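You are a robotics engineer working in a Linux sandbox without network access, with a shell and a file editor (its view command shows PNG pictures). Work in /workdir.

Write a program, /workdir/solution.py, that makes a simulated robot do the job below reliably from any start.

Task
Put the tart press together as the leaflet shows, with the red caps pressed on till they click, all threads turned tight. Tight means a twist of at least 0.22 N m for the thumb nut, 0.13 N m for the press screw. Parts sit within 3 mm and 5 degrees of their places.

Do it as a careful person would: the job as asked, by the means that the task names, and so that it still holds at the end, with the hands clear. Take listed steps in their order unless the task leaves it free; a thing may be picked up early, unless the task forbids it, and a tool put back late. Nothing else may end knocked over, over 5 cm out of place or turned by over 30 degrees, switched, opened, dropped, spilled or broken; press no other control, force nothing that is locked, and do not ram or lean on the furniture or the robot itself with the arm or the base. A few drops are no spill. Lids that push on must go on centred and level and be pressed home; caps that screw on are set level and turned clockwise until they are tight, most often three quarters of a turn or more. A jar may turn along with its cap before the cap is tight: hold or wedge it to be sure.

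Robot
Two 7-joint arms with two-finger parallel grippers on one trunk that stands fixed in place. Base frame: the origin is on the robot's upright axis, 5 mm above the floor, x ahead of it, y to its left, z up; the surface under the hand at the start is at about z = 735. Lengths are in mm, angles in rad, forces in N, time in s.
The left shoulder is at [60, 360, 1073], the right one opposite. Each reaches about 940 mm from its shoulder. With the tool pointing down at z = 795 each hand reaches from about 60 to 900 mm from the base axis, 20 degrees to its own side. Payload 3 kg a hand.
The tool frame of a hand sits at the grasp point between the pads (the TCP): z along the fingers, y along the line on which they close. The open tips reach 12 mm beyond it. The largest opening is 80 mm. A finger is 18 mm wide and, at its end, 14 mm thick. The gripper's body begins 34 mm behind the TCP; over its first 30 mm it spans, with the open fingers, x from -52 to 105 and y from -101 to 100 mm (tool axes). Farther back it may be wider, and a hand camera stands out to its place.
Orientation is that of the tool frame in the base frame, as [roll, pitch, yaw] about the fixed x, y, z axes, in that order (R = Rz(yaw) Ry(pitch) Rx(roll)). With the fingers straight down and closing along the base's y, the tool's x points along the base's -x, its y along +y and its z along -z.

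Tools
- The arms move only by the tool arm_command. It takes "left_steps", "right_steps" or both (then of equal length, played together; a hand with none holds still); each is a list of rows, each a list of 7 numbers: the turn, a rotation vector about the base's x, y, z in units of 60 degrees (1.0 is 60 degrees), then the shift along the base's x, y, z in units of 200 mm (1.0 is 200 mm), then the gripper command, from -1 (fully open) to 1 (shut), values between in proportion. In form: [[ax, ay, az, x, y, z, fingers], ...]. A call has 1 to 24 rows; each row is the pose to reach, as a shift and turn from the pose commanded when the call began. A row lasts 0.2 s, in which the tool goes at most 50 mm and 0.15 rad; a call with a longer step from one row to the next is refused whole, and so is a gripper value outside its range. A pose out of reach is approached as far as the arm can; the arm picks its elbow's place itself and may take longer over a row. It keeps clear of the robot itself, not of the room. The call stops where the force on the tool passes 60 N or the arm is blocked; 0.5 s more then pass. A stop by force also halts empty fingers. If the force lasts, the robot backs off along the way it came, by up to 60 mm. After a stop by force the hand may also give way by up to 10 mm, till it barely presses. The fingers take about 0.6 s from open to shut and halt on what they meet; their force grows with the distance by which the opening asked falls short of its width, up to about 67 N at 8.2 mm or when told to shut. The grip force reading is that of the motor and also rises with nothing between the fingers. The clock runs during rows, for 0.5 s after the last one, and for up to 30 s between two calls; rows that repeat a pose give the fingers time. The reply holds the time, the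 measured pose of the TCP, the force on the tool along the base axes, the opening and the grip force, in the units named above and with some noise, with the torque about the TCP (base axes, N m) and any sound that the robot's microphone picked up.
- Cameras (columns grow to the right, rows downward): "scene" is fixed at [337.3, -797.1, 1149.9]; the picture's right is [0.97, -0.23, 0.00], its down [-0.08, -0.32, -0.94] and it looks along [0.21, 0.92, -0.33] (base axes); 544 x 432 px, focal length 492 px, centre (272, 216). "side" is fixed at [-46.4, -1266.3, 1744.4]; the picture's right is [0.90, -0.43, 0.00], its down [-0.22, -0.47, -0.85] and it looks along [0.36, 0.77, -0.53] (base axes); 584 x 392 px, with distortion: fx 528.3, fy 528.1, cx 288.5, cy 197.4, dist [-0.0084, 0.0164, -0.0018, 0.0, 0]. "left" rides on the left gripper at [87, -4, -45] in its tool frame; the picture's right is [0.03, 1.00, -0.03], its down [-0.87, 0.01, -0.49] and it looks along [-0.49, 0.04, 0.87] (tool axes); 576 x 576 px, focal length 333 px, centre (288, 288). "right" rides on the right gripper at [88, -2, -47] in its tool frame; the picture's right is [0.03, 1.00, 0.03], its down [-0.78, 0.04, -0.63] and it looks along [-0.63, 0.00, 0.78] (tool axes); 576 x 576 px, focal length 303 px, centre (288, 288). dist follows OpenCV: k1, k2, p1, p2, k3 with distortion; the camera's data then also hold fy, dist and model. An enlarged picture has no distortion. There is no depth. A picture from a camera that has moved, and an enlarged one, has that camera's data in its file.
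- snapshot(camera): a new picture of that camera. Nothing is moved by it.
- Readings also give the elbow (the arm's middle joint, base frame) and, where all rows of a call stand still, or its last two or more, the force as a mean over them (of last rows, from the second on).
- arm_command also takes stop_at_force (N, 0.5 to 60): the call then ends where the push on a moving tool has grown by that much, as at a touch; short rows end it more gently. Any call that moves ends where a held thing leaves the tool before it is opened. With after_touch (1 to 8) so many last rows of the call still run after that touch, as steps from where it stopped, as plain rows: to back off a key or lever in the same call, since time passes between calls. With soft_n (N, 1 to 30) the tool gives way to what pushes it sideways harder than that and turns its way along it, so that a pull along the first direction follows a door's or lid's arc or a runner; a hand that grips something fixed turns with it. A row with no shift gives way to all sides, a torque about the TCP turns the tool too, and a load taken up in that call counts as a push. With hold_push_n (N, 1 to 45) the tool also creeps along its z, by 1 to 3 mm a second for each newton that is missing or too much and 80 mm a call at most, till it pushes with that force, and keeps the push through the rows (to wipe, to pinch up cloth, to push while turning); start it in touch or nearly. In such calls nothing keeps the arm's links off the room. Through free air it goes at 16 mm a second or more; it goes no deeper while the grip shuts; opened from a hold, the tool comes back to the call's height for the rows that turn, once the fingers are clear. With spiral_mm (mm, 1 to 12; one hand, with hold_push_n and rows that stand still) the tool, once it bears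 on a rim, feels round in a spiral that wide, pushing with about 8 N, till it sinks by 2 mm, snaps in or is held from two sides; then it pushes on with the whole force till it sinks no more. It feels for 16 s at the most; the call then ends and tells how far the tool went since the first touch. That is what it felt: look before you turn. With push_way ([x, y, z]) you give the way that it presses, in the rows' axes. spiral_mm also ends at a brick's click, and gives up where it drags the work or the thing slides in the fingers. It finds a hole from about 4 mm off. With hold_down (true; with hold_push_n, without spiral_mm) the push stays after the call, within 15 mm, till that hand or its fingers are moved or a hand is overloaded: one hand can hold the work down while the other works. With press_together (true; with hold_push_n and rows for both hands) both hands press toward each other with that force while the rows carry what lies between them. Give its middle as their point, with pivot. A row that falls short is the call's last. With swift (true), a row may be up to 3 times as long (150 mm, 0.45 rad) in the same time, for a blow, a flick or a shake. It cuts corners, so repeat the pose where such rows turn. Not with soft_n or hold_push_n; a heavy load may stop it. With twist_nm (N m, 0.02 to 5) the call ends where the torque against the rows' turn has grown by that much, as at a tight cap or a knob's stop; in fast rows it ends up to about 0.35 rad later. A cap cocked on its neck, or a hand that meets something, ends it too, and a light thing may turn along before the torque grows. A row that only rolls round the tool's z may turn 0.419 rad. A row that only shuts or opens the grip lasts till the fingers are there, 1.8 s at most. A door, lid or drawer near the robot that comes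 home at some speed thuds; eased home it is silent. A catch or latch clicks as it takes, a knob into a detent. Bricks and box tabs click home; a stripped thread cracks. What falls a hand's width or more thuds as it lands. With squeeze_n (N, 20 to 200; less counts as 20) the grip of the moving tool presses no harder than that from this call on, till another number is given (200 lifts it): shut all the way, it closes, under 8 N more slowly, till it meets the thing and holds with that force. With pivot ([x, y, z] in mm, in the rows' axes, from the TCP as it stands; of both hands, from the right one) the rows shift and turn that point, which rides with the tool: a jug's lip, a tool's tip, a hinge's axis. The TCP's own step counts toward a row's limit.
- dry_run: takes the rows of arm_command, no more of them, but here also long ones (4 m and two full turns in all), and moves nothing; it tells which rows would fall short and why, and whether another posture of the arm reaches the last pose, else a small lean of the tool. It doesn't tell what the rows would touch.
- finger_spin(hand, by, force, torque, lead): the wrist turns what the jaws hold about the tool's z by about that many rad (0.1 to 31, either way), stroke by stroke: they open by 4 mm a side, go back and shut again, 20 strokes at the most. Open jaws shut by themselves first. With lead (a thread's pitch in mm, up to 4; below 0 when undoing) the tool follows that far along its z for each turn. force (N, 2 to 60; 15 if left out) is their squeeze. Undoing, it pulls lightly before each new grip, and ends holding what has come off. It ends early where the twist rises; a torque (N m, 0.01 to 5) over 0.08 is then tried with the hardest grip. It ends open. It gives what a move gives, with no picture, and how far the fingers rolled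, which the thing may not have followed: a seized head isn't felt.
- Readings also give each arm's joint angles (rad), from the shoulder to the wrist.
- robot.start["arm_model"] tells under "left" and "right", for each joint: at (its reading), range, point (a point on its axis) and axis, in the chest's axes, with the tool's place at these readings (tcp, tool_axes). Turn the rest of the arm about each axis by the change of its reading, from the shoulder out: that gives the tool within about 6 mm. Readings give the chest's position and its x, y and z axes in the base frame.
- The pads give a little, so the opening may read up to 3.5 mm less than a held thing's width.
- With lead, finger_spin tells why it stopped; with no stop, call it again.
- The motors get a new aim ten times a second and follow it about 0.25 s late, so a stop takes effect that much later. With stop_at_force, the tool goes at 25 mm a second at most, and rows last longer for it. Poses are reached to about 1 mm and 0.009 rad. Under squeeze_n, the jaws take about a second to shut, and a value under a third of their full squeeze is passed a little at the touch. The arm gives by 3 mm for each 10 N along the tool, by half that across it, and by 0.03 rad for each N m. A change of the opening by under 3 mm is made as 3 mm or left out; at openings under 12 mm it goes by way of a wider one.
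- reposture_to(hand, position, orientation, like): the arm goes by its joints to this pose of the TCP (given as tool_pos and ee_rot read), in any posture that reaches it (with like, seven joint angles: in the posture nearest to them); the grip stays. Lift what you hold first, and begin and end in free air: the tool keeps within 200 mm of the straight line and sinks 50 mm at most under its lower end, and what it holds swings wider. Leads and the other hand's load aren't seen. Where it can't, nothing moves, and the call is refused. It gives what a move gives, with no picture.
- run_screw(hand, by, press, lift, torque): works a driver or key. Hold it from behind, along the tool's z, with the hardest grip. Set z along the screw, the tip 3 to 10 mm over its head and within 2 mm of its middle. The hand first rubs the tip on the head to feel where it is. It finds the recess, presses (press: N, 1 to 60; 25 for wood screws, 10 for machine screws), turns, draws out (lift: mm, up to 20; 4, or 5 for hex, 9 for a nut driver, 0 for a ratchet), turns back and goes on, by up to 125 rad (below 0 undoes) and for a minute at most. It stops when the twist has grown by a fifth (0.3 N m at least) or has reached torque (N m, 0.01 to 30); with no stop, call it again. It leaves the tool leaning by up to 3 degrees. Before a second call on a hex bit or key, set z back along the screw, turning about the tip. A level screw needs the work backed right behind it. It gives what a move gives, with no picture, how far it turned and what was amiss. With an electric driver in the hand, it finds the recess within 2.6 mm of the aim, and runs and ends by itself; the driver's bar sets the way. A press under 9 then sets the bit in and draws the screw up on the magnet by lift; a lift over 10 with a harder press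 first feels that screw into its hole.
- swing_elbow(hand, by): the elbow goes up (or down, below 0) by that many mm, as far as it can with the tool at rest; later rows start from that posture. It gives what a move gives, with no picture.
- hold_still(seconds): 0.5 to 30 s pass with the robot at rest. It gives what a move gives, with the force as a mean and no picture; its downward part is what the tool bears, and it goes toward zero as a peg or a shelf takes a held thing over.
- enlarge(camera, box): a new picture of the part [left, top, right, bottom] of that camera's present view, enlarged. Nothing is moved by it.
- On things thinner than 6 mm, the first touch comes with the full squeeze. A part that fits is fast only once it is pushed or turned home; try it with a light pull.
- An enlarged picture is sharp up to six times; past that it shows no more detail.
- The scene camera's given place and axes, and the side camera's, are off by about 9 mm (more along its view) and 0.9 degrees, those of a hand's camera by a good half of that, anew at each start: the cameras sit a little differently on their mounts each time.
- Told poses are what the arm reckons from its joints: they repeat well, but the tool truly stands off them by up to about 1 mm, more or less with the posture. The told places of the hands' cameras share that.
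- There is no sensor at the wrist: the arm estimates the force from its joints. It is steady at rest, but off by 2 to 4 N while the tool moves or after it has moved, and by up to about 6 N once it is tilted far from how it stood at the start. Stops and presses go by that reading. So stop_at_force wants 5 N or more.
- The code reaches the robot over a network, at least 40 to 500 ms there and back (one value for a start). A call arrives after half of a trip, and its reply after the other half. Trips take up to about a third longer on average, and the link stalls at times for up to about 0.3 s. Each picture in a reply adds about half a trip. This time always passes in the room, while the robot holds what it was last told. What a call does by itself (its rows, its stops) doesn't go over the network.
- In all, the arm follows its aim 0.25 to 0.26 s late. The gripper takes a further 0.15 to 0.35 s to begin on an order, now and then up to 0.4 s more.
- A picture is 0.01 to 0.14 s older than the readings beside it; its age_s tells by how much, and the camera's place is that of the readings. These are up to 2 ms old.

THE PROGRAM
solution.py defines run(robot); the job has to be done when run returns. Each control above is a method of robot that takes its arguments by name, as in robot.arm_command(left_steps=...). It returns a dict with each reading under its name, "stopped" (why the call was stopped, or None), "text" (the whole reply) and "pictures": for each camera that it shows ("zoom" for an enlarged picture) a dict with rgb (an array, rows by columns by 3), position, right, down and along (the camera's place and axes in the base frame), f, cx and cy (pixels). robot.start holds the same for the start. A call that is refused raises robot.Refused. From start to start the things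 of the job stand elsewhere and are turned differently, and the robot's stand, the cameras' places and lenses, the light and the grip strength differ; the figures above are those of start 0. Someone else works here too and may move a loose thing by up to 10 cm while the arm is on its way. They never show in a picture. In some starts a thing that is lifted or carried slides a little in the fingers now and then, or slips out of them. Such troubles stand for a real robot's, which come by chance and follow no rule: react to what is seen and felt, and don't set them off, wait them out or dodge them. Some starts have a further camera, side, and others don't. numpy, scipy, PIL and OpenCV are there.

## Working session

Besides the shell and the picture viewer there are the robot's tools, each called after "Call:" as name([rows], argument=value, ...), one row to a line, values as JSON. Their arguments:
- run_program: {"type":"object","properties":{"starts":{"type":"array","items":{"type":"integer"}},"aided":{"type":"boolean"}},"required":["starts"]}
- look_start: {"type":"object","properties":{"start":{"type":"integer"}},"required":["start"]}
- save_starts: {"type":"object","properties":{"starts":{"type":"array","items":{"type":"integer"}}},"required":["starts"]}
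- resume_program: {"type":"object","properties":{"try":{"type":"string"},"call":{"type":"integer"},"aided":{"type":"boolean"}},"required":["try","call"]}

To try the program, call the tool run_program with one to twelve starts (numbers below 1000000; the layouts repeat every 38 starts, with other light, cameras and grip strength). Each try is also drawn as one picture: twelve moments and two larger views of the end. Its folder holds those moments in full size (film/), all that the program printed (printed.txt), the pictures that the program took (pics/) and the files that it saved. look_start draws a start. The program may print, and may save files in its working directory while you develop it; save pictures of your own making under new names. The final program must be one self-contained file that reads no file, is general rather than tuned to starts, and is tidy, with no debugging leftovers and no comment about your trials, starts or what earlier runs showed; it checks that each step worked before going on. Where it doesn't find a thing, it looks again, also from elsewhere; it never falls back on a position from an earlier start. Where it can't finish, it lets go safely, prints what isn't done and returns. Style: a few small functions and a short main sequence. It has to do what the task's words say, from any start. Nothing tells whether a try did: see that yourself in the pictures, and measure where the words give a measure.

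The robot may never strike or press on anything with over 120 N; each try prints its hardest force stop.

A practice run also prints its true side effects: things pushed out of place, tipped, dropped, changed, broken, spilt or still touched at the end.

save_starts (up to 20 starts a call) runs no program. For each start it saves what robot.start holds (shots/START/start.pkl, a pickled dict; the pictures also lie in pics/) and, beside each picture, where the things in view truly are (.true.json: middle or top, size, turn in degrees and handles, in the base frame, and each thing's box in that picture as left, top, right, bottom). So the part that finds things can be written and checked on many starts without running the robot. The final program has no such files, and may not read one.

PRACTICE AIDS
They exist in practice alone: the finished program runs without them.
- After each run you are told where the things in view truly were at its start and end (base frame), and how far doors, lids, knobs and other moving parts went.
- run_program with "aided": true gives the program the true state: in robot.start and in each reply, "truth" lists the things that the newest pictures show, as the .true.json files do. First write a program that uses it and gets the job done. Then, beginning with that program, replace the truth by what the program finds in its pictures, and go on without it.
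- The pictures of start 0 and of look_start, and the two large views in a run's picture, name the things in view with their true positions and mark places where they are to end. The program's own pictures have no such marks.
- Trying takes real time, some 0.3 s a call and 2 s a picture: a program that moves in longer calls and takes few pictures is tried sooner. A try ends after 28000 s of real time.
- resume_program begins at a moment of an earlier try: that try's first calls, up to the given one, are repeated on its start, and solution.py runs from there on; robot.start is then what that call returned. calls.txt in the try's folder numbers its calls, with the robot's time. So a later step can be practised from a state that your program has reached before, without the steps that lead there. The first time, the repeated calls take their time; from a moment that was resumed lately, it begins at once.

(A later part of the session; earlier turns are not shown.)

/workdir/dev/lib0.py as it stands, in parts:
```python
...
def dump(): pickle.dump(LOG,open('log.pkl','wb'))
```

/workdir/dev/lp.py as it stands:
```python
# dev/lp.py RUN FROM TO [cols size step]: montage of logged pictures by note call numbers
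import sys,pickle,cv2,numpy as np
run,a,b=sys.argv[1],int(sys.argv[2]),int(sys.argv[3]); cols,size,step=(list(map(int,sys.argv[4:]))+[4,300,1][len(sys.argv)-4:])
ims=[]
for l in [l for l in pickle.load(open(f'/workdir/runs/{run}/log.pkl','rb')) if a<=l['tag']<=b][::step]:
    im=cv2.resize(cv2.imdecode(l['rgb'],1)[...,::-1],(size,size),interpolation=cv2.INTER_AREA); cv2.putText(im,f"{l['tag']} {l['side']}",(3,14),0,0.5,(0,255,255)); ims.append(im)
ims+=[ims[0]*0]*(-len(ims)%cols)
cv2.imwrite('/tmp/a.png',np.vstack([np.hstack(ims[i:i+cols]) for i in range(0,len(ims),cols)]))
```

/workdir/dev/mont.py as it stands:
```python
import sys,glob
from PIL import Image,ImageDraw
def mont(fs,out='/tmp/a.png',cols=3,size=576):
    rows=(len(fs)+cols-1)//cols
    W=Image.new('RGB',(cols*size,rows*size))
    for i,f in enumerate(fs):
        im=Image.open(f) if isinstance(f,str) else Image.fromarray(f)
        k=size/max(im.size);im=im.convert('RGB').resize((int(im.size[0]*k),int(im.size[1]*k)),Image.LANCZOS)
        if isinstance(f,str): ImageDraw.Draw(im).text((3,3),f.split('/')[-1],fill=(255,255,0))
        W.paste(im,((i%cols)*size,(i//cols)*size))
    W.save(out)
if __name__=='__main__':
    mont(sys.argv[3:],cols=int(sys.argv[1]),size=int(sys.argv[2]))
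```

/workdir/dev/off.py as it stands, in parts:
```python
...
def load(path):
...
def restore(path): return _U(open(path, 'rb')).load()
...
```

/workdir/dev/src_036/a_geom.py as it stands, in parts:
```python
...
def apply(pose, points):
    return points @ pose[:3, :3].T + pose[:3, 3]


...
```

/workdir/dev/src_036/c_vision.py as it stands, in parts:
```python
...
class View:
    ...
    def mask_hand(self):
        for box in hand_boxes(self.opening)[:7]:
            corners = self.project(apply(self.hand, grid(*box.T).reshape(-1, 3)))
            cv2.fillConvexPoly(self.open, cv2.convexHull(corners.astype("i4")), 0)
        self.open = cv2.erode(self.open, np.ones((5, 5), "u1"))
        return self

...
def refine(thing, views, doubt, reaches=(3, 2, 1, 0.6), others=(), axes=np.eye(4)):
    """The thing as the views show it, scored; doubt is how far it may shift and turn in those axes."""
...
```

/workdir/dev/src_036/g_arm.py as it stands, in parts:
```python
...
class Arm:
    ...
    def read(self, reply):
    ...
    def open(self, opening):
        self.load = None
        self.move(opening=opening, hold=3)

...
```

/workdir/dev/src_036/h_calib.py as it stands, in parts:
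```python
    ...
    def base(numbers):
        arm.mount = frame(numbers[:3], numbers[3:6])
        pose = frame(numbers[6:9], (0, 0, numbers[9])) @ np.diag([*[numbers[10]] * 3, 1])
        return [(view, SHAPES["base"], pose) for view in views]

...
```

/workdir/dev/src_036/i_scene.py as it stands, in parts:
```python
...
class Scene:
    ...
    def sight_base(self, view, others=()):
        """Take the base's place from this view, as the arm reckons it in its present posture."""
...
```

Call:
run_program(starts=[8,10,11,12,23], aided=true)

```text
start 8: the program ran to its end; ended at 2629 s after 1113 calls; force stops 0; side effects: none; picture: runs/036_start8/film.png
truly, at the start (base frame, mm): press die middle [446.0, -85.0, 748.0], turned 53.0 degrees; fluted tart tin middle [551.0, -311.0, 747.0], turned -158.0 degrees; press plunger middle [677.0, -300.0, 767.0], turned 145.0 degrees; stop sleeve middle [410.0, 101.0, 760.0], turned 113.0 degrees; guide bush middle [352.0, -41.0, 749.0], turned 138.0 degrees; press die middle [444.0, -255.0, 748.0], turned 111.0 degrees; fluted tart tin middle [525.0, 262.0, 747.0], turned -110.0 degrees; press plunger middle [772.0, -314.0, 767.0], turned 127.0 degrees; stop sleeve middle [842.0, 222.0, 760.0], turned 40.0 degrees; guide bush middle [403.0, -439.0, 749.0], turned -64.0 degrees; ram bar middle [750.0, -84.0, 745.0], turned -99.0 degrees; thrust pad middle [752.0, 206.0, 748.0], turned 102.0 degrees; press bridge middle [681.0, -41.0, 747.0], turned 88.0 degrees; plunger cap middle [685.0, 189.0, 747.0], turned 168.0 degrees; thumb nut middle [566.0, -230.0, 747.0], turned 1.0 degrees; plunger cap middle [721.0, -410.0, 747.0], turned -150.0 degrees
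truly, at the end (base frame, mm): press die middle [571.0, -94.0, 767.0], turned 108.0 degrees; fluted tart tin middle [571.0, -94.0, 772.0], turned -91.0 degrees; press plunger middle [572.0, -94.0, 795.0], turned -101.0 degrees; stop sleeve middle [586.0, 52.0, 779.0], turned 107.0 degrees; guide bush middle [586.0, 51.0, 812.0], turned 137.0 degrees; press die middle [580.0, -3.0, 767.0], turned 0.0 degrees; fluted tart tin middle [580.0, -3.0, 772.0], turned -175.0 degrees; press plunger middle [580.0, -3.0, 795.0], turned 61.0 degrees; stop sleeve middle [566.0, -148.0, 779.0], turned 73.0 degrees; guide bush middle [566.0, -148.0, 812.0], turned -164.0 degrees; ram bar middle [576.0, -48.0, 807.0], turned 84.0 degrees; thrust pad middle [576.0, -48.0, 813.0], turned 151.0 degrees; press bridge middle [575.0, -48.0, 861.0], turned 84.0 degrees; plunger cap middle [580.0, -3.0, 821.0], turned 97.0 degrees; thumb nut middle [565.0, -148.0, 873.0], turned -148.0 degrees; plunger cap middle [572.0, -94.0, 821.0], turned -101.0 degrees
Looking again: the tin is not where it was.
Looking again: the bush slipped out of the fingers.
Looking again: the bridge slipped out of the fingers.
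The tart press is put together.

start 10: the program ran to its end; ended at 4721 s after 1969 calls; force stops 0; side effects: none; picture: runs/036_start10/film.png
truly, at the start (base frame, mm): press die middle [701.0, 333.0, 749.0], turned -30.0 degrees; fluted tart tin middle [765.0, 373.0, 748.0], turned 48.0 degrees; press plunger middle [674.0, 229.0, 768.0], turned -171.0 degrees; stop sleeve middle [730.0, -253.0, 761.0], turned 26.0 degrees; guide bush middle [467.0, -137.0, 750.0], turned -174.0 degrees; press die middle [695.0, -191.0, 749.0], turned 165.0 degrees; fluted tart tin middle [522.0, 311.0, 748.0], turned -11.0 degrees; press plunger middle [466.0, 239.0, 768.0], turned -7.0 degrees; stop sleeve middle [430.0, 66.0, 761.0], turned -132.0 degrees; guide bush middle [652.0, 44.0, 750.0], turned -171.0 degrees; ram bar middle [702.0, 46.0, 745.0], turned -88.0 degrees; thrust pad middle [793.0, -142.0, 748.0], turned -176.0 degrees; press bridge middle [752.0, 59.0, 747.0], turned -88.0 degrees; plunger cap middle [761.0, -315.0, 748.0], turned -28.0 degrees; thumb nut middle [517.0, 30.0, 747.0], turned 13.0 degrees; plunger cap middle [662.0, -63.0, 748.0], turned 157.0 degrees
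truly, at the end (base frame, mm): press die middle [586.0, 87.0, 768.0], turned -97.0 degrees; fluted tart tin middle [587.0, 87.0, 774.0], turned -8.0 degrees; press plunger middle [587.0, 87.0, 797.0], turned 131.0 degrees; stop sleeve middle [583.0, 143.0, 781.0], turned 27.0 degrees; guide bush middle [594.0, -65.0, 815.0], turned -174.0 degrees; press die middle [591.0, -9.0, 768.0], turned -117.0 degrees; fluted tart tin middle [592.0, -9.0, 774.0], turned 52.0 degrees; press plunger middle [592.0, -9.0, 797.0], turned 54.0 degrees; stop sleeve middle [595.0, -66.0, 781.0], turned -132.0 degrees; guide bush middle [584.0, 143.0, 815.0], turned -87.0 degrees; ram bar middle [589.0, 39.0, 810.0], turned 93.0 degrees; thrust pad middle [589.0, 39.0, 817.0], turned 26.0 degrees; press bridge middle [590.0, 39.0, 862.0], turned -87.0 degrees; plunger cap middle [587.0, 87.0, 825.0], turned -85.0 degrees; thumb nut middle [595.0, -66.0, 878.0], turned -93.0 degrees; plunger cap middle [592.0, -9.0, 825.0], turned -152.0 degrees
Looking again: the sleeve slipped out of the fingers.
Looking again: the bush is not between the fingers.
Looking again: the bridge slipped out of the fingers.
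Looking again: the bridge does not go in.
Looking again: the bridge does not go in.
Looking again: the screw is not where it was to be left.
Looking again: the screw does not get tight.
Looking again: the screw does not get tight.
The tart press is put together.

start 11: the program ran to its end; ended at 1536 s after 1010 calls; force stops 0; side effects: none; picture: runs/036_start11/film.png
truly, at the start (base frame, mm): press die middle [458.0, 165.0, 755.0], turned -5.0 degrees; fluted tart tin middle [472.0, -117.0, 755.0], turned -146.0 degrees; press plunger middle [538.0, 152.0, 774.0], turned -108.0 degrees; stop sleeve middle [784.0, -118.0, 767.0], turned 113.0 degrees; guide bush middle [708.0, 444.0, 756.0], turned 174.0 degrees; press die middle [709.0, -101.0, 755.0], turned -100.0 degrees; fluted tart tin middle [536.0, 80.0, 755.0], turned 83.0 degrees; press plunger middle [533.0, -15.0, 774.0], turned 112.0 degrees; stop sleeve middle [779.0, 538.0, 767.0], turned -63.0 degrees; guide bush middle [608.0, -111.0, 756.0], turned 41.0 degrees; ram bar middle [740.0, 280.0, 752.0], turned 83.0 degrees; thrust pad middle [624.0, 374.0, 755.0], turned -44.0 degrees; press bridge middle [826.0, 54.0, 754.0], turned 76.0 degrees; plunger cap middle [447.0, -271.0, 755.0], turned 78.0 degrees; thumb nut middle [488.0, 48.0, 754.0], turned 17.0 degrees; plunger cap middle [571.0, -289.0, 755.0], turned -59.0 degrees
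truly, at the end (base frame, mm): press die middle [659.0, 161.0, 774.0], turned -66.0 degrees; fluted tart tin middle [654.0, 70.0, 779.0], turned -29.0 degrees; press plunger middle [660.0, 160.0, 801.0], turned -172.0 degrees; stop sleeve middle [662.0, 215.0, 786.0], turned 117.0 degrees; guide bush middle [661.0, 215.0, 829.0], turned -171.0 degrees; press die middle [654.0, 70.0, 774.0], turned -53.0 degrees; fluted tart tin middle [660.0, 161.0, 779.0], turned -15.0 degrees; press plunger middle [655.0, 70.0, 801.0], turned -131.0 degrees; stop sleeve middle [652.0, 16.0, 786.0], turned -56.0 degrees; guide bush middle [651.0, 17.0, 818.0], turned 27.0 degrees; ram bar middle [657.0, 116.0, 813.0], turned 86.0 degrees; thrust pad middle [624.0, 374.0, 755.0], turned -44.0 degrees; press bridge middle [826.0, 54.0, 754.0], turned 76.0 degrees; plunger cap middle [447.0, -271.0, 755.0], turned 78.0 degrees; thumb nut middle [488.0, 48.0, 754.0], turned 17.0 degrees; plunger cap middle [571.0, -289.0, 755.0], turned -59.0 degrees
Looking again: the die is not between the fingers.
Looking again: the bush is not home.
Looking again: the bush is not home.
Looking again: the bush is not home.
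Looking again: the bush is not home.
Looking again: the bush is not home.
Looking again: the bush is not home.
Looking again: the bush is not home.
Looking again: the left hand did not get where it was sent.
Stopped: the left hand did not get where it was sent. Not done: bush, cap, pad, bridge, nut, screw.

start 12: the program ran to its end; ended at 1943 s after 880 calls; force stops 0; side effects: none; picture: runs/036_start12/film.png
truly, at the start (base frame, mm): press die middle [776.0, 140.0, 757.0], turned 94.0 degrees; fluted tart tin middle [578.0, -331.0, 757.0], turned -167.0 degrees; press plunger middle [668.0, 227.0, 776.0], turned 67.0 degrees; stop sleeve middle [686.0, 342.0, 769.0], turned -83.0 degrees; guide bush middle [761.0, -335.0, 758.0], turned 62.0 degrees; press die middle [598.0, 218.0, 757.0], turned -18.0 degrees; fluted tart tin middle [612.0, -278.0, 757.0], turned -147.0 degrees; press plunger middle [664.0, -192.0, 776.0], turned 33.0 degrees; stop sleeve middle [804.0, -315.0, 769.0], turned 175.0 degrees; guide bush middle [535.0, -252.0, 758.0], turned -108.0 degrees; ram bar middle [758.0, -128.0, 754.0], turned -86.0 degrees; thrust pad middle [435.0, 337.0, 757.0], turned 98.0 degrees; press bridge middle [673.0, -39.0, 756.0], turned -88.0 degrees; plunger cap middle [391.0, -209.0, 757.0], turned -159.0 degrees; thumb nut middle [488.0, 23.0, 756.0], turned -30.0 degrees; plunger cap middle [680.0, -249.0, 757.0], turned 138.0 degrees
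truly, at the end (base frame, mm): press die middle [576.0, -99.0, 776.0], turned 149.0 degrees; fluted tart tin middle [576.0, -100.0, 781.0], turned -127.0 degrees; press plunger middle [584.0, -11.0, 802.0], turned -57.0 degrees; stop sleeve middle [588.0, 42.0, 788.0], turned -83.0 degrees; guide bush middle [588.0, 42.0, 819.0], turned 59.0 degrees; press die middle [583.0, -10.0, 776.0], turned -144.0 degrees; fluted tart tin middle [583.0, -11.0, 781.0], turned -96.0 degrees; press plunger middle [576.0, -100.0, 803.0], turned 137.0 degrees; stop sleeve middle [571.0, -153.0, 788.0], turned 154.0 degrees; guide bush middle [571.0, -152.0, 819.0], turned -148.0 degrees; ram bar middle [580.0, -55.0, 814.0], turned -95.0 degrees; thrust pad middle [579.0, -55.0, 821.0], turned 148.0 degrees; press bridge middle [580.0, -56.0, 867.0], turned -95.0 degrees; plunger cap middle [576.0, -100.0, 828.0], turned -119.0 degrees; thumb nut middle [588.0, 42.0, 878.0], turned -15.0 degrees; plunger cap middle [584.0, -11.0, 828.0], turned 79.0 degrees
Looking again: the die is not between the fingers.
The tart press is put together.

start 23: the program ran to its end; ended at 2732 s after 1221 calls; force stops 0; side effects: none; picture: runs/036_start23/film.png
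truly, at the start (base frame, mm): press die middle [798.0, 289.0, 754.0], turned 74.0 degrees; fluted tart tin middle [707.0, -288.0, 754.0], turned 38.0 degrees; press plunger middle [561.0, 290.0, 774.0], turned 152.0 degrees; stop sleeve middle [783.0, -56.0, 767.0], turned -168.0 degrees; guide bush middle [531.0, -240.0, 755.0], turned 10.0 degrees; press die middle [382.0, 12.0, 754.0], turned -177.0 degrees; fluted tart tin middle [612.0, -248.0, 754.0], turned -32.0 degrees; press plunger middle [699.0, 211.0, 774.0], turned -123.0 degrees; stop sleeve middle [675.0, -224.0, 767.0], turned 86.0 degrees; guide bush middle [642.0, 403.0, 755.0], turned -115.0 degrees; ram bar middle [655.0, -15.0, 751.0], turned 104.0 degrees; thrust pad middle [344.0, -176.0, 754.0], turned -72.0 degrees; press bridge middle [723.0, -2.0, 753.0], turned -83.0 degrees; plunger cap middle [415.0, -87.0, 754.0], turned 0.0 degrees; thumb nut middle [466.0, -204.0, 753.0], turned 136.0 degrees; plunger cap middle [387.0, -133.0, 754.0], turned 124.0 degrees
truly, at the end (base frame, mm): press die middle [561.0, 29.0, 774.0], turned 39.0 degrees; fluted tart tin middle [561.0, 30.0, 779.0], turned -82.0 degrees; press plunger middle [562.0, 29.0, 802.0], turned 91.0 degrees; stop sleeve middle [562.0, 84.0, 786.0], turned -176.0 degrees; guide bush middle [562.0, -119.0, 819.0], turned -145.0 degrees; press die middle [561.0, -64.0, 774.0], turned -117.0 degrees; fluted tart tin middle [561.0, -64.0, 779.0], turned 37.0 degrees; press plunger middle [561.0, -64.0, 802.0], turned -63.0 degrees; stop sleeve middle [561.0, -119.0, 786.0], turned 84.0 degrees; guide bush middle [562.0, 84.0, 819.0], turned -115.0 degrees; ram bar middle [562.0, -17.0, 814.0], turned -90.0 degrees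; thrust pad middle [561.0, -18.0, 820.0], turned -23.0 degrees; press bridge middle [562.0, -17.0, 869.0], turned -90.0 degrees; plunger cap middle [561.0, -64.0, 828.0], turned 45.0 degrees; thumb nut middle [562.0, -118.0, 880.0], turned 24.0 degrees; plunger cap middle [562.0, 29.0, 829.0], turned 68.0 degrees
Looking again: the bush slipped out of the fingers.
Looking again: the screw is not where it was to be left.
The tart press is put together.
```

```bash
cd /workdir; grep -vE "travel|  gripped|  base" runs/036_start10/notes.txt | awk '/keep bridge/{f=1} f' | grep -vE "  down bridge \[[^0]|  down bridge \[0.[1-9]" | cut -c1-135 | head -60
```

```text
746 == keep bridge sim 1453.10 real 1362.10
746 mount bridge left 2.60 [751.74 59.46 738.81] [-0.04 1.00 0.00] [589.01 38.60 872.96] [-0.05 1.00 -0.00]
757   loose bridge [0.33 -0.88 -0.02] 0.86
760   held bridge [-1.09 -0.07 -0.19] [0.07 -0.25 0.49] 0.83 0.83 
763    * arm_command {'heard': 'thud', 'stopped in row 2 (left hand)': 'the held thing left the tool; the commanded pose is now the mea
763    move left [0.11 0.44 0.01] [1.59 2.00 4.30] [-1.20 -0.30 -0.10]
763   TROUBLE the bridge slipped out of the fingers
831 inspected bridge 1.05 [774.93 59.20 10.72] 0.00 0.70
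831 loose 4 ((blo 623 -302 0.48) (bri 774 59 0.70) (scr 469 -303 1.87) (nut 526 -46 1.22) (nut 517 30 1.23))
831 == keep bridge sim 1595.50 real 1473.40
831 mount bridge left 2.84 [774.93 59.20 742.38] [-0.02 1.00 -0.00] [588.75 38.46 873.21] [-0.05 1.00 -0.00]
839   loose bridge [0.12 1.55 -0.11] 0.59
842   held bridge [0.04 -0.00 -0.72] [-0.05 -4.14 0.72] 0.48 0.50 
848   held bridge [0.03 -0.06 -0.29] [-0.02 -0.81 -0.63] 0.47 0.55 
851   down bridge [0.00 0.00] [0.12 0.12 19.25] [-0.90 -0.10 -1.70]
854   down bridge [0.00 0.00] [0.42 0.62 17.65] [-0.80 -1.40 -3.00]
859   held bridge [3.85 0.16 -0.20] [-0.15 -8.97 0.48] 0.47 0.57 SLID
862   down bridge [0.00 0.00] [0.28 0.39 20.51] [-1.30 -1.10 -2.60]
865   down bridge [0.00 0.00] [0.48 -0.51 20.71] [-1.40 -1.20 -2.90]
914   TROUBLE the bridge does not go in
918   held bridge [0.12 -0.02 -0.48] [-0.00 -4.30 0.08] 0.58 0.56 
921   set down [1.21 -0.08 1.16]
939 inspected bridge 0.00 [775.46 54.44 10.84] 0.00 0.70
987 loose 4 ((blo 623 -304 0.55) (bri 775 54 0.70) (scr 469 -303 1.87) (nut 526 -46 1.22) (nut 517 30 1.23))
987 == keep bridge sim 1836.90 real 1671.36
987 mount bridge left 6.92 [775.46 54.44 742.50] [0.02 -1.00 0.00] [588.66 38.56 873.03] [-0.05 1.00 -0.00]
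998   loose bridge [0.18 -1.60 0.03] 0.61
1001   held bridge [-0.10 -0.12 -0.65] [0.02 -4.62 0.95] 0.52 0.60 
1007   held bridge [4.83 -0.26 -0.19] [-0.13 -7.26 -0.53] 0.46 0.57 SLID
1010   down bridge [0.00 0.00] [0.66 -0.14 20.49] [-1.00 -0.30 -0.20]
1013   down bridge [0.00 0.00] [0.06 -0.14 20.69] [-1.30 -0.30 -1.90]
1018   held bridge [-0.25 0.00 0.03] [-0.15 -6.87 0.38] 0.59 0.57 
1021   down bridge [0.00 0.00] [0.36 -0.29 20.59] [-0.60 -1.20 -2.10]
1024   down bridge [0.00 0.00] [0.46 -0.19 20.49] [-0.10 -0.80 -1.20]
1073   TROUBLE the bridge does not go in
1077   held bridge [-0.33 0.18 -0.13] [-0.11 -11.69 1.00] 0.61 0.55 
1080   set down [0.36 -0.25 0.80]
1098 inspected bridge 0.00 [775.78 59.74 10.79] 0.00 0.69
1146 loose 4 ((blo 623 -304 0.53) (bri 775 59 0.69) (scr 469 -303 1.87) (nut 526 -46 1.22) (nut 517 30 1.23))
1146 == keep bridge sim 2079.30 real 1867.18
1146 mount bridge left 12.49 [775.78 59.74 742.45] [-0.02 1.00 -0.00] [588.89 38.77 873.12] [-0.05 1.00 -0.00]
1157   loose bridge [0.02 -0.28 0.33] 0.61
1160   held bridge [0.09 -0.08 -0.09] [0.01 -2.77 -0.46] 0.50 0.59 
1166   held bridge [0.03 -0.06 0.03] [0.09 1.04 0.02] 0.48 0.54 
1169   down bridge [0.00 0.00] [0.33 0.02 -0.66] [-0.50 0.50 3.50]
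1175   seated bridge [-0.11 -0.69 -1.08] [2.45 6.78] 0.45
1175 == keep nut sim 2128.90 real 1905.02
1175 move nut right 6.45 [517.19 30.32 738.81] [-0.97 0.00 -0.23] [421.16 -1.16 754.58] [0.69 -0.69 -0.23]
1182   loose nut [0.27 -0.07 0.07] 0.71
1185   held nut [-0.23 0.00 -0.69] [0.00 -6.98 -0.00] 0.60 0.61 
1191   held nut [-0.14 0.01 -0.52] [0.01 1.11 -0.00] 0.83 0.82 
1194   set down [0.08 -0.44 1.12]
1211 inspected nut 0.00 [419.90 -0.14 9.58] 0.00 0.79
1211 == keep nut sim 2220.00 real 2024.57
1211 mount nut left 2.06 [419.90 -0.14 738.80] [-0.77 0.64 -0.00] [593.97 -65.66 886.73] [-0.92 -0.39 0.00]
1215   loose nut [-0.41 0.33 0.07] 0.82
1218   held nut [-0.17 -0.07 -0.35] [-0.02 -18.41 0.00] 0.61 0.62 
1224   held nut [0.01 -0.08 -0.19] [-0.02 4.34 -0.00] 0.90 0.89 
1227   down nut [0.00 0.00] [-0.08 0.53 7.10] [-1.10 -0.60 0.80]
1229   thread -0.10 0.00 [-1.70 0.00 0.60]
```

```bash
cd /workdir && python3 dev/lp.py 036_start10 815 850 4 300; grep -vE "travel|  gripped|  base" runs/036_start10/notes.txt | awk '/keep screw/{f=1} f' | cut -c1-135 | head -42
```

```text
1335 == keep screw sim 2749.00 real 2417.95
1335 move screw right 8.36 [469.63 -303.39 744.00] [-0.95 -0.31 0.09] [420.00 7.31 772.71] [-0.00 -1.00 0.09]
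1342   loose screw [0.35 -0.04 0.10] 0.58
1345   held screw [0.20 0.07 0.03] [-0.07 3.88 0.16] 0.61 0.61 
1351   held screw [-0.31 0.12 -0.43] [-0.14 6.94 0.34] 0.58 0.59 
1354   set down [0.13 -0.02 0.04]
1371 inspected screw 0.00 [424.65 -1.20 21.53] 72.73 0.35
1371   TROUBLE the screw is not where it was to be left
1435 inspected screw 1.82 [425.23 -1.30 21.52] 72.73 0.39
1435 loose 1 ((blo 623 -304 0.52) (scr 417 -53 0.39))
1435 == keep screw sim 2935.20 real 2571.12
1435 mount screw left 6.80 [417.52 -53.91 743.80] [-0.11 -0.74 0.66] [590.71 41.44 896.95] [0.45 0.72 -0.52]
1439   loose screw [5.33 -0.07 -0.00] 0.54
1442   held screw [-0.09 0.15 -0.33] [-0.11 0.08 0.08] 0.45 0.53 
1448   held screw [0.65 -0.04 -0.02] [0.07 6.57 -0.04] 0.55 0.53 
1451   down screw [0.00 0.00] [0.43 0.35 -1.19] [-3.00 2.40 5.20]
1453   thread 2.61 3.20 [-1.00 3.20 -1.60]
1459   seated screw [-0.29 -0.17 -2.22] [1.52 2.94] 0.50
1464    * finger_spin {'fingers rolled': 3.002, 'strokes': 2}
1464   spin -2.22 3.00 False [0.51 0.46 -2.59] [-0.11 0.01 0.25]
1468   twist False 0.32 [0.00 -0.21 0.13] [-1.10 0.20 -0.40] None
1471    * finger_spin {'fingers rolled': 3.002, 'strokes': 2}
1471   spin 0 3.00 False [0.01 1.46 -0.19] [-0.16 -0.15 0.15]
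1475   twist False 0.32 [-0.13 -0.02 0.18] [-0.20 0.20 0.80] None
1478    * finger_spin {'fingers rolled': 3.002, 'strokes': 2}
1478   spin 0 3.00 False [0.31 1.26 0.61] [0.02 -0.31 0.12]
1482   twist False 0.32 [0.08 -0.15 0.25] [-1.50 -1.20 1.10] None
1485    * finger_spin {'fingers rolled': 3.002, 'strokes': 2}
1485   spin 0 3.00 False [-0.09 -0.24 -0.09] [-0.13 -0.05 -0.01]
1489   twist False 0.32 [-0.20 -0.17 0.24] [-0.90 -0.10 0.90] None
1492    * finger_spin {'fingers rolled': 3.002, 'strokes': 2}
1492   spin 0 3.00 False [0.01 0.26 -0.19] [0.09 -0.13 0.19]
1496   twist False 0.32 [-0.07 0.11 0.28] [0.10 0.40 -0.50] None
1499    * finger_spin {'fingers rolled': 3.002, 'strokes': 2}
1499   spin 0 3.00 False [-0.09 0.46 -0.69] [-0.19 -0.15 0.16]
1503   twist False 0.32 [0.02 -0.20 0.12] [-1.50 0.00 1.40] None
1506    * finger_spin {'fingers rolled': 3.002, 'strokes': 2}
1506   spin 0 3.00 False [0.31 0.26 -0.69] [0.00 -0.22 0.10]
1510   twist False 0.32 [-0.07 -0.22 0.23] [-1.90 -0.30 0.80] None
1513    * finger_spin {'fingers rolled': 3.002, 'strokes': 2}
1513   spin 0 3.00 False [0.51 0.56 -0.29] [0.00 -0.13 0.28]
1517   twist False 0.31 [0.00 -0.08 0.23] [-0.80 -0.70 0.70] None
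```

View /tmp/a.png

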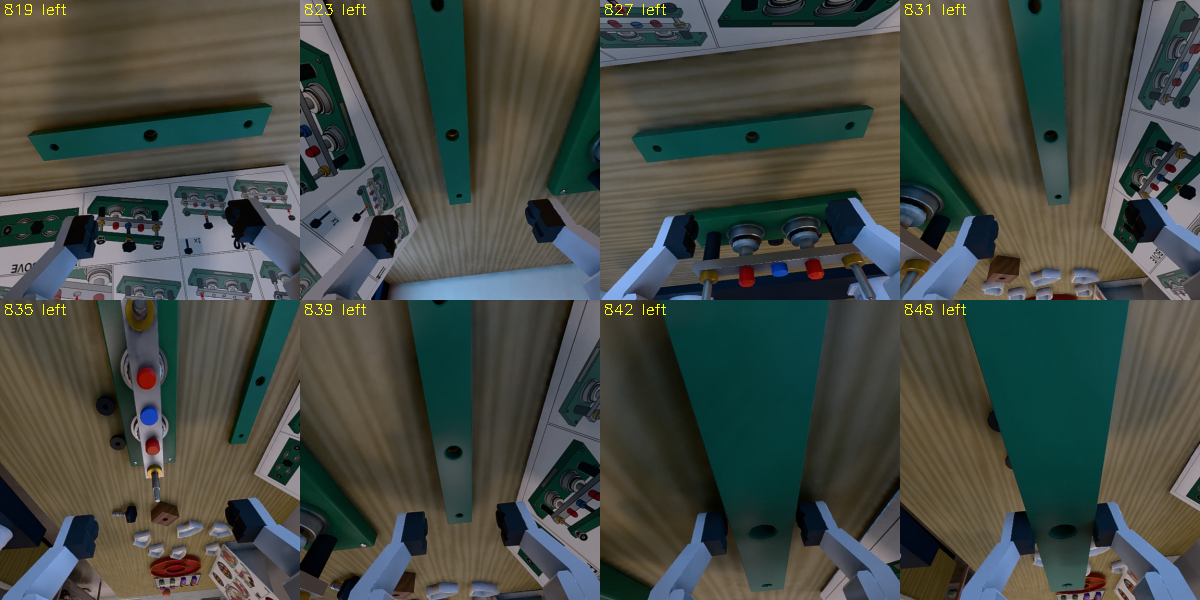

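```bash
cd /workdir && grep -E "twist True|spin stop" runs/036_start10/notes.txt | cut -c1-130; grep -c "twist False" runs/036_start10/notes.txt; grep -h "twist True" runs/03[56]_start{4,7,8,9,12,23}/notes.txt 2>/dev/null| cut -c1-100; grep -vE "travel|  gripped|  base| loose [0-9]" runs/036_start11/notes.txt | awk '/keep bush/{f=1} f' | cut -c1-135 | sed -n '1,26p'; tail -12 runs/036_start11/notes.txt | cut -c1-220
```

```text
1248   spin stop the twist at the wrist rose to the torque asked for
1252   twist True 0.07 [-0.66 0.41 -0.31] [-0.40 2.60 1.00] stopped in row 7 (left hand): the torque grew by t
1329   twist True 0.21 [-0.22 -0.59 0.23] [-3.80 1.20 1.60] stopped in row 17 (left hand): the torque grew by 
1957   twist True 0.13 [0.06 -0.02 0.41] [-0.30 0.90 -0.20] stopped in row 10 (left hand): the torque grew by 
53
689   twist True 0.03 [-0.25 -0.17 -0.06] [1.20 1.00 1.60] stopped in row 4 (left hand): the torque 
780   twist True 0.01 [0.30 -0.12 0.23] [0.70 0.70 -0.70] stopped in row 3 (left hand): the torque g
841   twist True 0.05 [-0.07 -0.19 0.13] [-0.10 1.90 3.00] stopped in row 6 (left hand): the torque 
907   twist True 0.01 [0.29 0.24 -0.14] [0.20 0.00 -0.10] stopped in row 3 (right hand): the torque 
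1063   twist True 0.26 [-0.12 -0.52 0.13] [-0.40 -2.00 -0.40] stopped in row 20 (left hand): the tor
1161   twist True 0.20 [-0.15 0.21 -0.09] [0.30 0.30 -0.20] stopped in row 16 (right hand): the torq
944   twist True 0.10 [-0.26 -0.26 -0.34] [0.40 0.00 -0.60] stopped in row 9 (left hand): the torque
997   twist True 0.16 [0.28 0.16 -0.11] [0.60 0.90 1.90] stopped in row 13 (right hand): the torque 
1101   twist True 0.10 [-0.05 -0.02 0.10] [-0.20 2.10 2.20] stopped in row 8 (right hand): the torqu
664   twist True 0.06 [-0.13 0.04 -0.02] [-0.30 -1.60 2.30] stopped in row 6 (right hand): the torqu
755   twist True 0.00 [0.06 -0.11 -0.18] [-0.30 -1.60 3.30] stopped in row 3 (right hand): the torqu
820   twist True 0.00 [-0.01 -0.07 0.03] [0.70 -0.60 1.00] stopped in row 3 (right hand): the torque
751   twist True 0.01 [-0.10 0.10 -0.02] [0.10 1.00 -1.00] stopped in row 3 (right hand): the torque
805   twist True 0.23 [0.94 0.08 0.11] [-0.70 -1.20 0.40] stopped in row 18 (right hand): the torque
868   twist True 0.02 [0.06 0.07 0.11] [0.20 -0.60 0.00] stopped in row 4 (right hand): the torque g
795   twist True 0.00 [0.09 -0.23 0.18] [-0.30 -0.70 0.70] stopped in row 3 (left hand): the torque 
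852   twist True 0.02 [-0.27 0.06 -0.37] [-0.60 -3.40 0.30] stopped in row 4 (right hand): the torqu
1209   twist True 0.02 [-0.13 0.14 0.05] [2.20 -0.60 0.40] stopped in row 4 (left hand): the torque 
405 == keep bush sim 666.90 real 593.71
405 mount bush left 4.38 [609.14 -110.55 746.83] [-0.97 -0.26 -0.00] [651.11 16.12 850.26] [-1.00 -0.03 -0.00]
409   loose bush [0.06 -0.72 -0.02] 0.82
412   held bush [-0.25 0.17 -0.43] [0.01 -1.18 -0.00] 0.82 0.83 
418   held bush [0.09 -0.04 0.10] [-0.09 0.19 -0.00] 0.81 0.85 
421   down bush [0.00 0.00] [0.54 -0.00 -0.85] [0.50 -2.50 1.50]
427   seated bush [-0.01 -0.05 4.07] [0.62 -0.55] 0.77
435   pressed bush 35 [0.73 -0.32 1.21] [1.00 -2.30 3.70]
437   pressed bush 45 [1.23 -0.22 1.01] [0.40 -2.50 3.50]
439   pressed bush 52 [1.53 1.18 1.11] [1.10 -0.60 4.20]
445   seated bush [-0.03 -0.03 -0.27] [0.99 -1.00] 0.74
445 == keep bush sim 729.50 real 662.26
445 mount bush left 4.57 [709.08 443.57 746.83] [-1.00 -0.00 0.00] [661.80 214.19 850.98] [-1.00 -0.03 -0.00]
449   loose bush [0.40 0.08 -0.05] 0.82
452   held bush [-0.29 -0.04 -0.14] [0.02 2.67 -0.00] 0.80 0.83 
458   held bush [-0.23 0.20 -0.43] [0.05 -1.80 0.00] 0.80 0.81 
462   down bush [0.00 0.00] [0.81 -0.21 1.06] [2.40 -2.70 1.10]
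468   seated bush [0.03 -0.06 11.63] [1.84 -0.23] 0.74
476   pressed bush 35 [1.25 1.42 11.58] [-1.50 -1.90 4.80]
478   pressed bush 45 [0.65 0.92 11.58] [-0.40 -0.40 4.70]
480   pressed bush 52 [3.05 1.22 11.58] [-4.00 -0.90 4.40]
486   seated bush [0.02 -0.07 11.41] [2.81 -0.57] 0.74
486   TROUBLE the bush is not home
535 == keep bush sim 853.70 real 785.89
542   seated bush [-0.00 -0.09 11.48] [2.47 -1.99] 0.76
550   pressed bush 35 [1.34 1.33 11.66] [0.60 -0.30 4.20]
987   base [-0.05 0.05 0.22] 0.65 0.71
987   seated bush [0.03 -0.06 11.54] [0.55 -4.03] 0.76
987   travel 80.00
991   base [0.12 0.13 -0.25] -0.74 0.73
995   pressed bush 35 [0.38 0.31 11.29] [-1.50 -0.80 5.40]
997   pressed bush 45 [0.98 0.71 11.69] [-1.30 0.10 5.00]
999   pressed bush 52 [2.78 2.31 11.99] [-7.60 0.20 5.70]
1002   TROUBLE the left hand did not get where it was sent
1003   travel 80.00
1005   travel 80.00
1007   travel 80.00
1010 == end sim 1535.70 real 1425.21
```

```bash
cd /workdir && grep -h "seated ram" runs/03[256]_start*/notes.txt | cut -c1-70; grep -E "ram bar|plunger|tin|seated die" runs/036_start11/notes.txt | grep -vE "keep|loose|mount" | cut -c1-110; python3 dev/lp.py 036_start11 400 470 3 400
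```

```text
251   seated ram bar [0.11 -0.40 1.09] [4.96 -1.16] 0.75
369   seated ram bar [-0.07 -0.12 0.65] [0.79 0.83] 0.86
409   seated ram bar [-0.36 -0.82 0.73] [7.51 2.28] 0.85
286   seated ram bar [-0.32 -0.53 0.34] [0.25 1.70] 0.84
439   seated ram bar [0.14 -0.56 0.95] [2.16 -3.26] 0.80
371   seated ram bar [0.27 0.10 0.81] [0.59 -1.77] 0.87
345   seated ram bar [-0.11 -0.17 0.35] [-1.74 0.36] 0.82
400   seated ram bar [-0.20 0.47 0.53] [-5.16 2.15] 0.83
417   seated ram bar [-0.29 -0.30 0.91] [1.89 -0.62] 0.77
405   seated ram bar [0.48 -0.21 1.24] [3.27 -2.55] 0.77
399   seated ram bar [0.58 -0.29 0.91] [1.84 -3.92] 0.81
308   seated ram bar [-0.20 0.10 0.48] [-1.87 0.89] 0.82
426   seated ram bar [0.12 0.14 0.73] [-2.00 -1.76] 0.79
177   seated die [0.13 -0.37 0.61] [-0.92 -1.95] 0.81
202   seated die [0.04 -0.00 0.41] [-2.31 6.10] 0.82
209   held tin [-0.31 0.02 -0.03] [-0.00 -7.92 0.00] 0.64 0.65 
215   held tin [0.01 -0.01 0.23] [0.03 -6.72 0.00] 0.78 0.78 
218   down tin [0.00 0.00] [0.38 0.32 0.29] [-0.30 -2.10 0.90]
224   seated tin [-0.05 -0.22 0.91] [-4.17 6.27] 0.76
234   held tin [-0.29 -0.04 0.21] [0.10 2.30 0.00] 0.62 0.64 
240   held tin [-0.05 -0.06 -0.03] [0.16 0.68 -0.00] 0.63 0.62 
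243   down tin [0.00 0.00] [0.62 0.54 0.32] [-0.20 1.20 -0.20]
249   seated tin [0.12 -0.03 -0.78] [5.63 -10.44] 0.67
256   held plunger [0.30 -0.05 0.06] [-0.06 5.34 0.00] 0.65 0.65 
262   held plunger [0.50 -0.29 0.27] [-0.71 10.49 0.01] 0.52 0.52 
265   down plunger [0.00 0.00] [0.25 0.50 -0.66] [-0.50 0.90 0.80]
271   seated plunger [0.48 -0.67 0.08] [9.46 2.40] 0.72
281   held plunger [0.32 0.11 -0.18] [0.14 2.99 -0.00] 0.56 0.58 
287   held plunger [0.60 0.23 0.20] [0.68 10.44 -0.01] 0.59 0.59 
290   down plunger [0.00 0.00] [0.55 -0.59 -0.51] [-0.40 -1.10 5.30]
296   seated plunger [-0.13 -0.28 0.43] [0.77 4.25] 0.71
389   held ram bar [0.30 0.17 -0.13] [-0.15 -5.43 0.51] 0.85 0.85 
395   held ram bar [0.20 -0.24 0.07] [0.12 -0.29 -0.71] 0.80 0.80 
399   down ram bar [0.00 0.00] [0.52 -0.04 0.63] [0.90 -1.70 2.70]
405   seated ram bar [0.48 -0.21 1.24] [3.27 -2.55] 0.77
```

View /tmp/a.png

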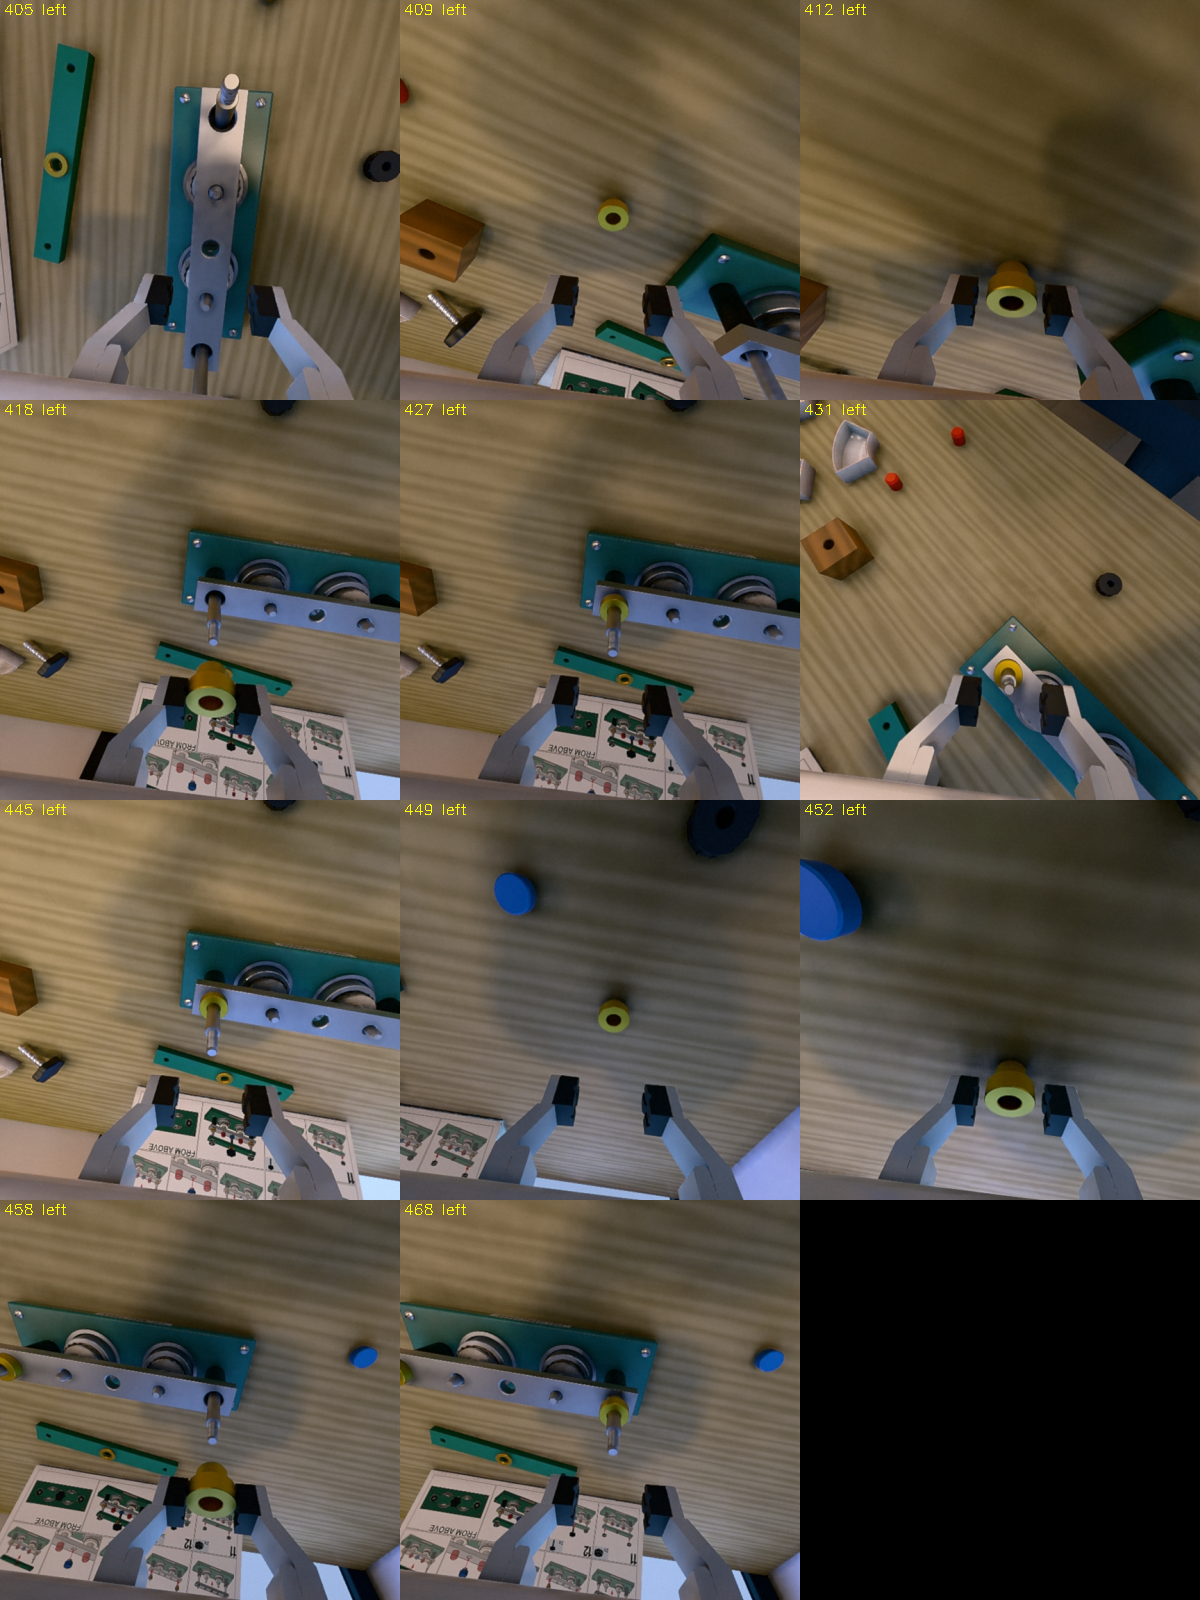

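```bash
cd /workdir && export OMP_NUM_THREADS=1 && cat >> dev/off.py <<'E'
def logged(run,a,b):
    L=[l for l in pickle.load(open(f'/workdir/runs/{run}/log.pkl','rb')) if a<=l['tag']<=b]; pickle.dump(L,open(f'/tmp/l_{run}.pkl','wb'))
    return [v.mask_hand() for v in load(f'/tmp/l_{run}.pkl')[0]]
def keeps(run): return [(int(l.split()[0]),l.split()[3]) for l in open(f'/workdir/runs/{run}/notes.txt') if '== keep' in l]
E
cat > dev/t13.py <<'E'
exec(open('/workdir/dev/off.py').read())
def note(*a): pass
for run in sys.argv[1:]:
    K=keeps(run); a=[k for k,n in K if n=='bush'][0]; sc=restore(f'runs/{run}/s{a}.pkl')
    S=[(int(l.split()[0]),l.split()[5]) for l in open(f'runs/{run}/notes.txt') if 'seated bush' in l][:4]; V=logged(run,a,S[-1][0]); print(run,end=' ')
    for v in [v for v in V if v.tag==a or v.tag in dict(S)]:
        sc.sight_base(v); *o,bar=sc.press; s=refine(bar,[v],(2,2,0.01,0,0,0.02),(3,2,1.2,0.7),o)
        e=apply(inv(sc.base.pose)@s.pose,np.array([[-100,0,0],[100,0,0.]])); e=e[e[:,0].argsort()]
        print(f"| {dict(S).get(v.tag,'')} x{e[:,0].mean():.1f} y {e[0,1]:.1f} {e[1,1]:.1f}",end=' ')
    print()
E
python3 dev/t13.py 036_start11 036_start8 036_start12 036_start23 035_start7 035_start4
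```

```text
036_start11 |  x0.6 y -0.6 -0.0 | 4.07] x0.2 y 0.6 -0.3 | -0.27] x0.2 y 0.8 -1.8 | 11.63] x-0.0 y 1.0 -1.8 | 11.41] x-0.2 y 1.0 -2.8 
036_start8 |  x0.1 y 0.3 0.1 | 1.88] x0.1 y 0.1 0.0 | 0.51] x-0.3 y 0.0 -0.1 | 4.13] x0.0 y 0.3 -0.2 | -0.22] x0.3 y -0.3 -0.0 
036_start12 |  x0.7 y -0.6 -0.1 | 7.53] x0.6 y -0.3 -0.1 | 1.07] x0.8 y -0.2 -0.3 | 4.33] x0.3 y -0.2 0.8 | 0.27] x0.4 y 0.1 0.6 
036_start23 |  x-0.3 y -0.4 0.6 | 4.49] x-0.3 y -0.3 -0.4 | 0.89] x-0.4 y -0.5 -0.2 | 4.53] x0.0 y -0.3 -0.4 | 0.68] x0.4 y -0.1 -0.6 
035_start7 |  x-0.1 y -0.6 0.2 | 6.82] x0.1 y -0.7 0.1 | 0.33] x0.5 y -1.4 0.2 | 8.45] x0.7 y -0.5 -0.2 | 0.26] x0.3 y -0.1 -0.5 
035_start4 |  x0.3 y 0.2 0.3 | 4.14] x0.6 y 0.3 0.4 | 1.47] x0.5 y -0.4 -0.2 | 7.47] x1.0 y 0.4 0.4 | -2.08] x0.9 y -0.2 0.0 
```

```bash
cd /workdir && tail -14 runs/036_start11/calls.txt | cut -c1-260; ls runs/036_start11/film | tail -4
```

```text
997 1519.2 s arm_command
998 1520.0 s arm_command
999 1524.8 s arm_command
1000 1525.6 s arm_command
1001 1527.5 s arm_command
1002 1528.9 s arm_command
1003 1530.1 s arm_command
1004 1530.9 s arm_command
1005 1531.7 s arm_command
1006 1532.5 s arm_command
1007 1533.3 s arm_command
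1008 1534.1 s arm_command
1009 1534.9 s reposture_to
1010 1535.7 s arm_command
08_958s.png
09_1179s.png
10_1378s.png
11_1536s.png
```

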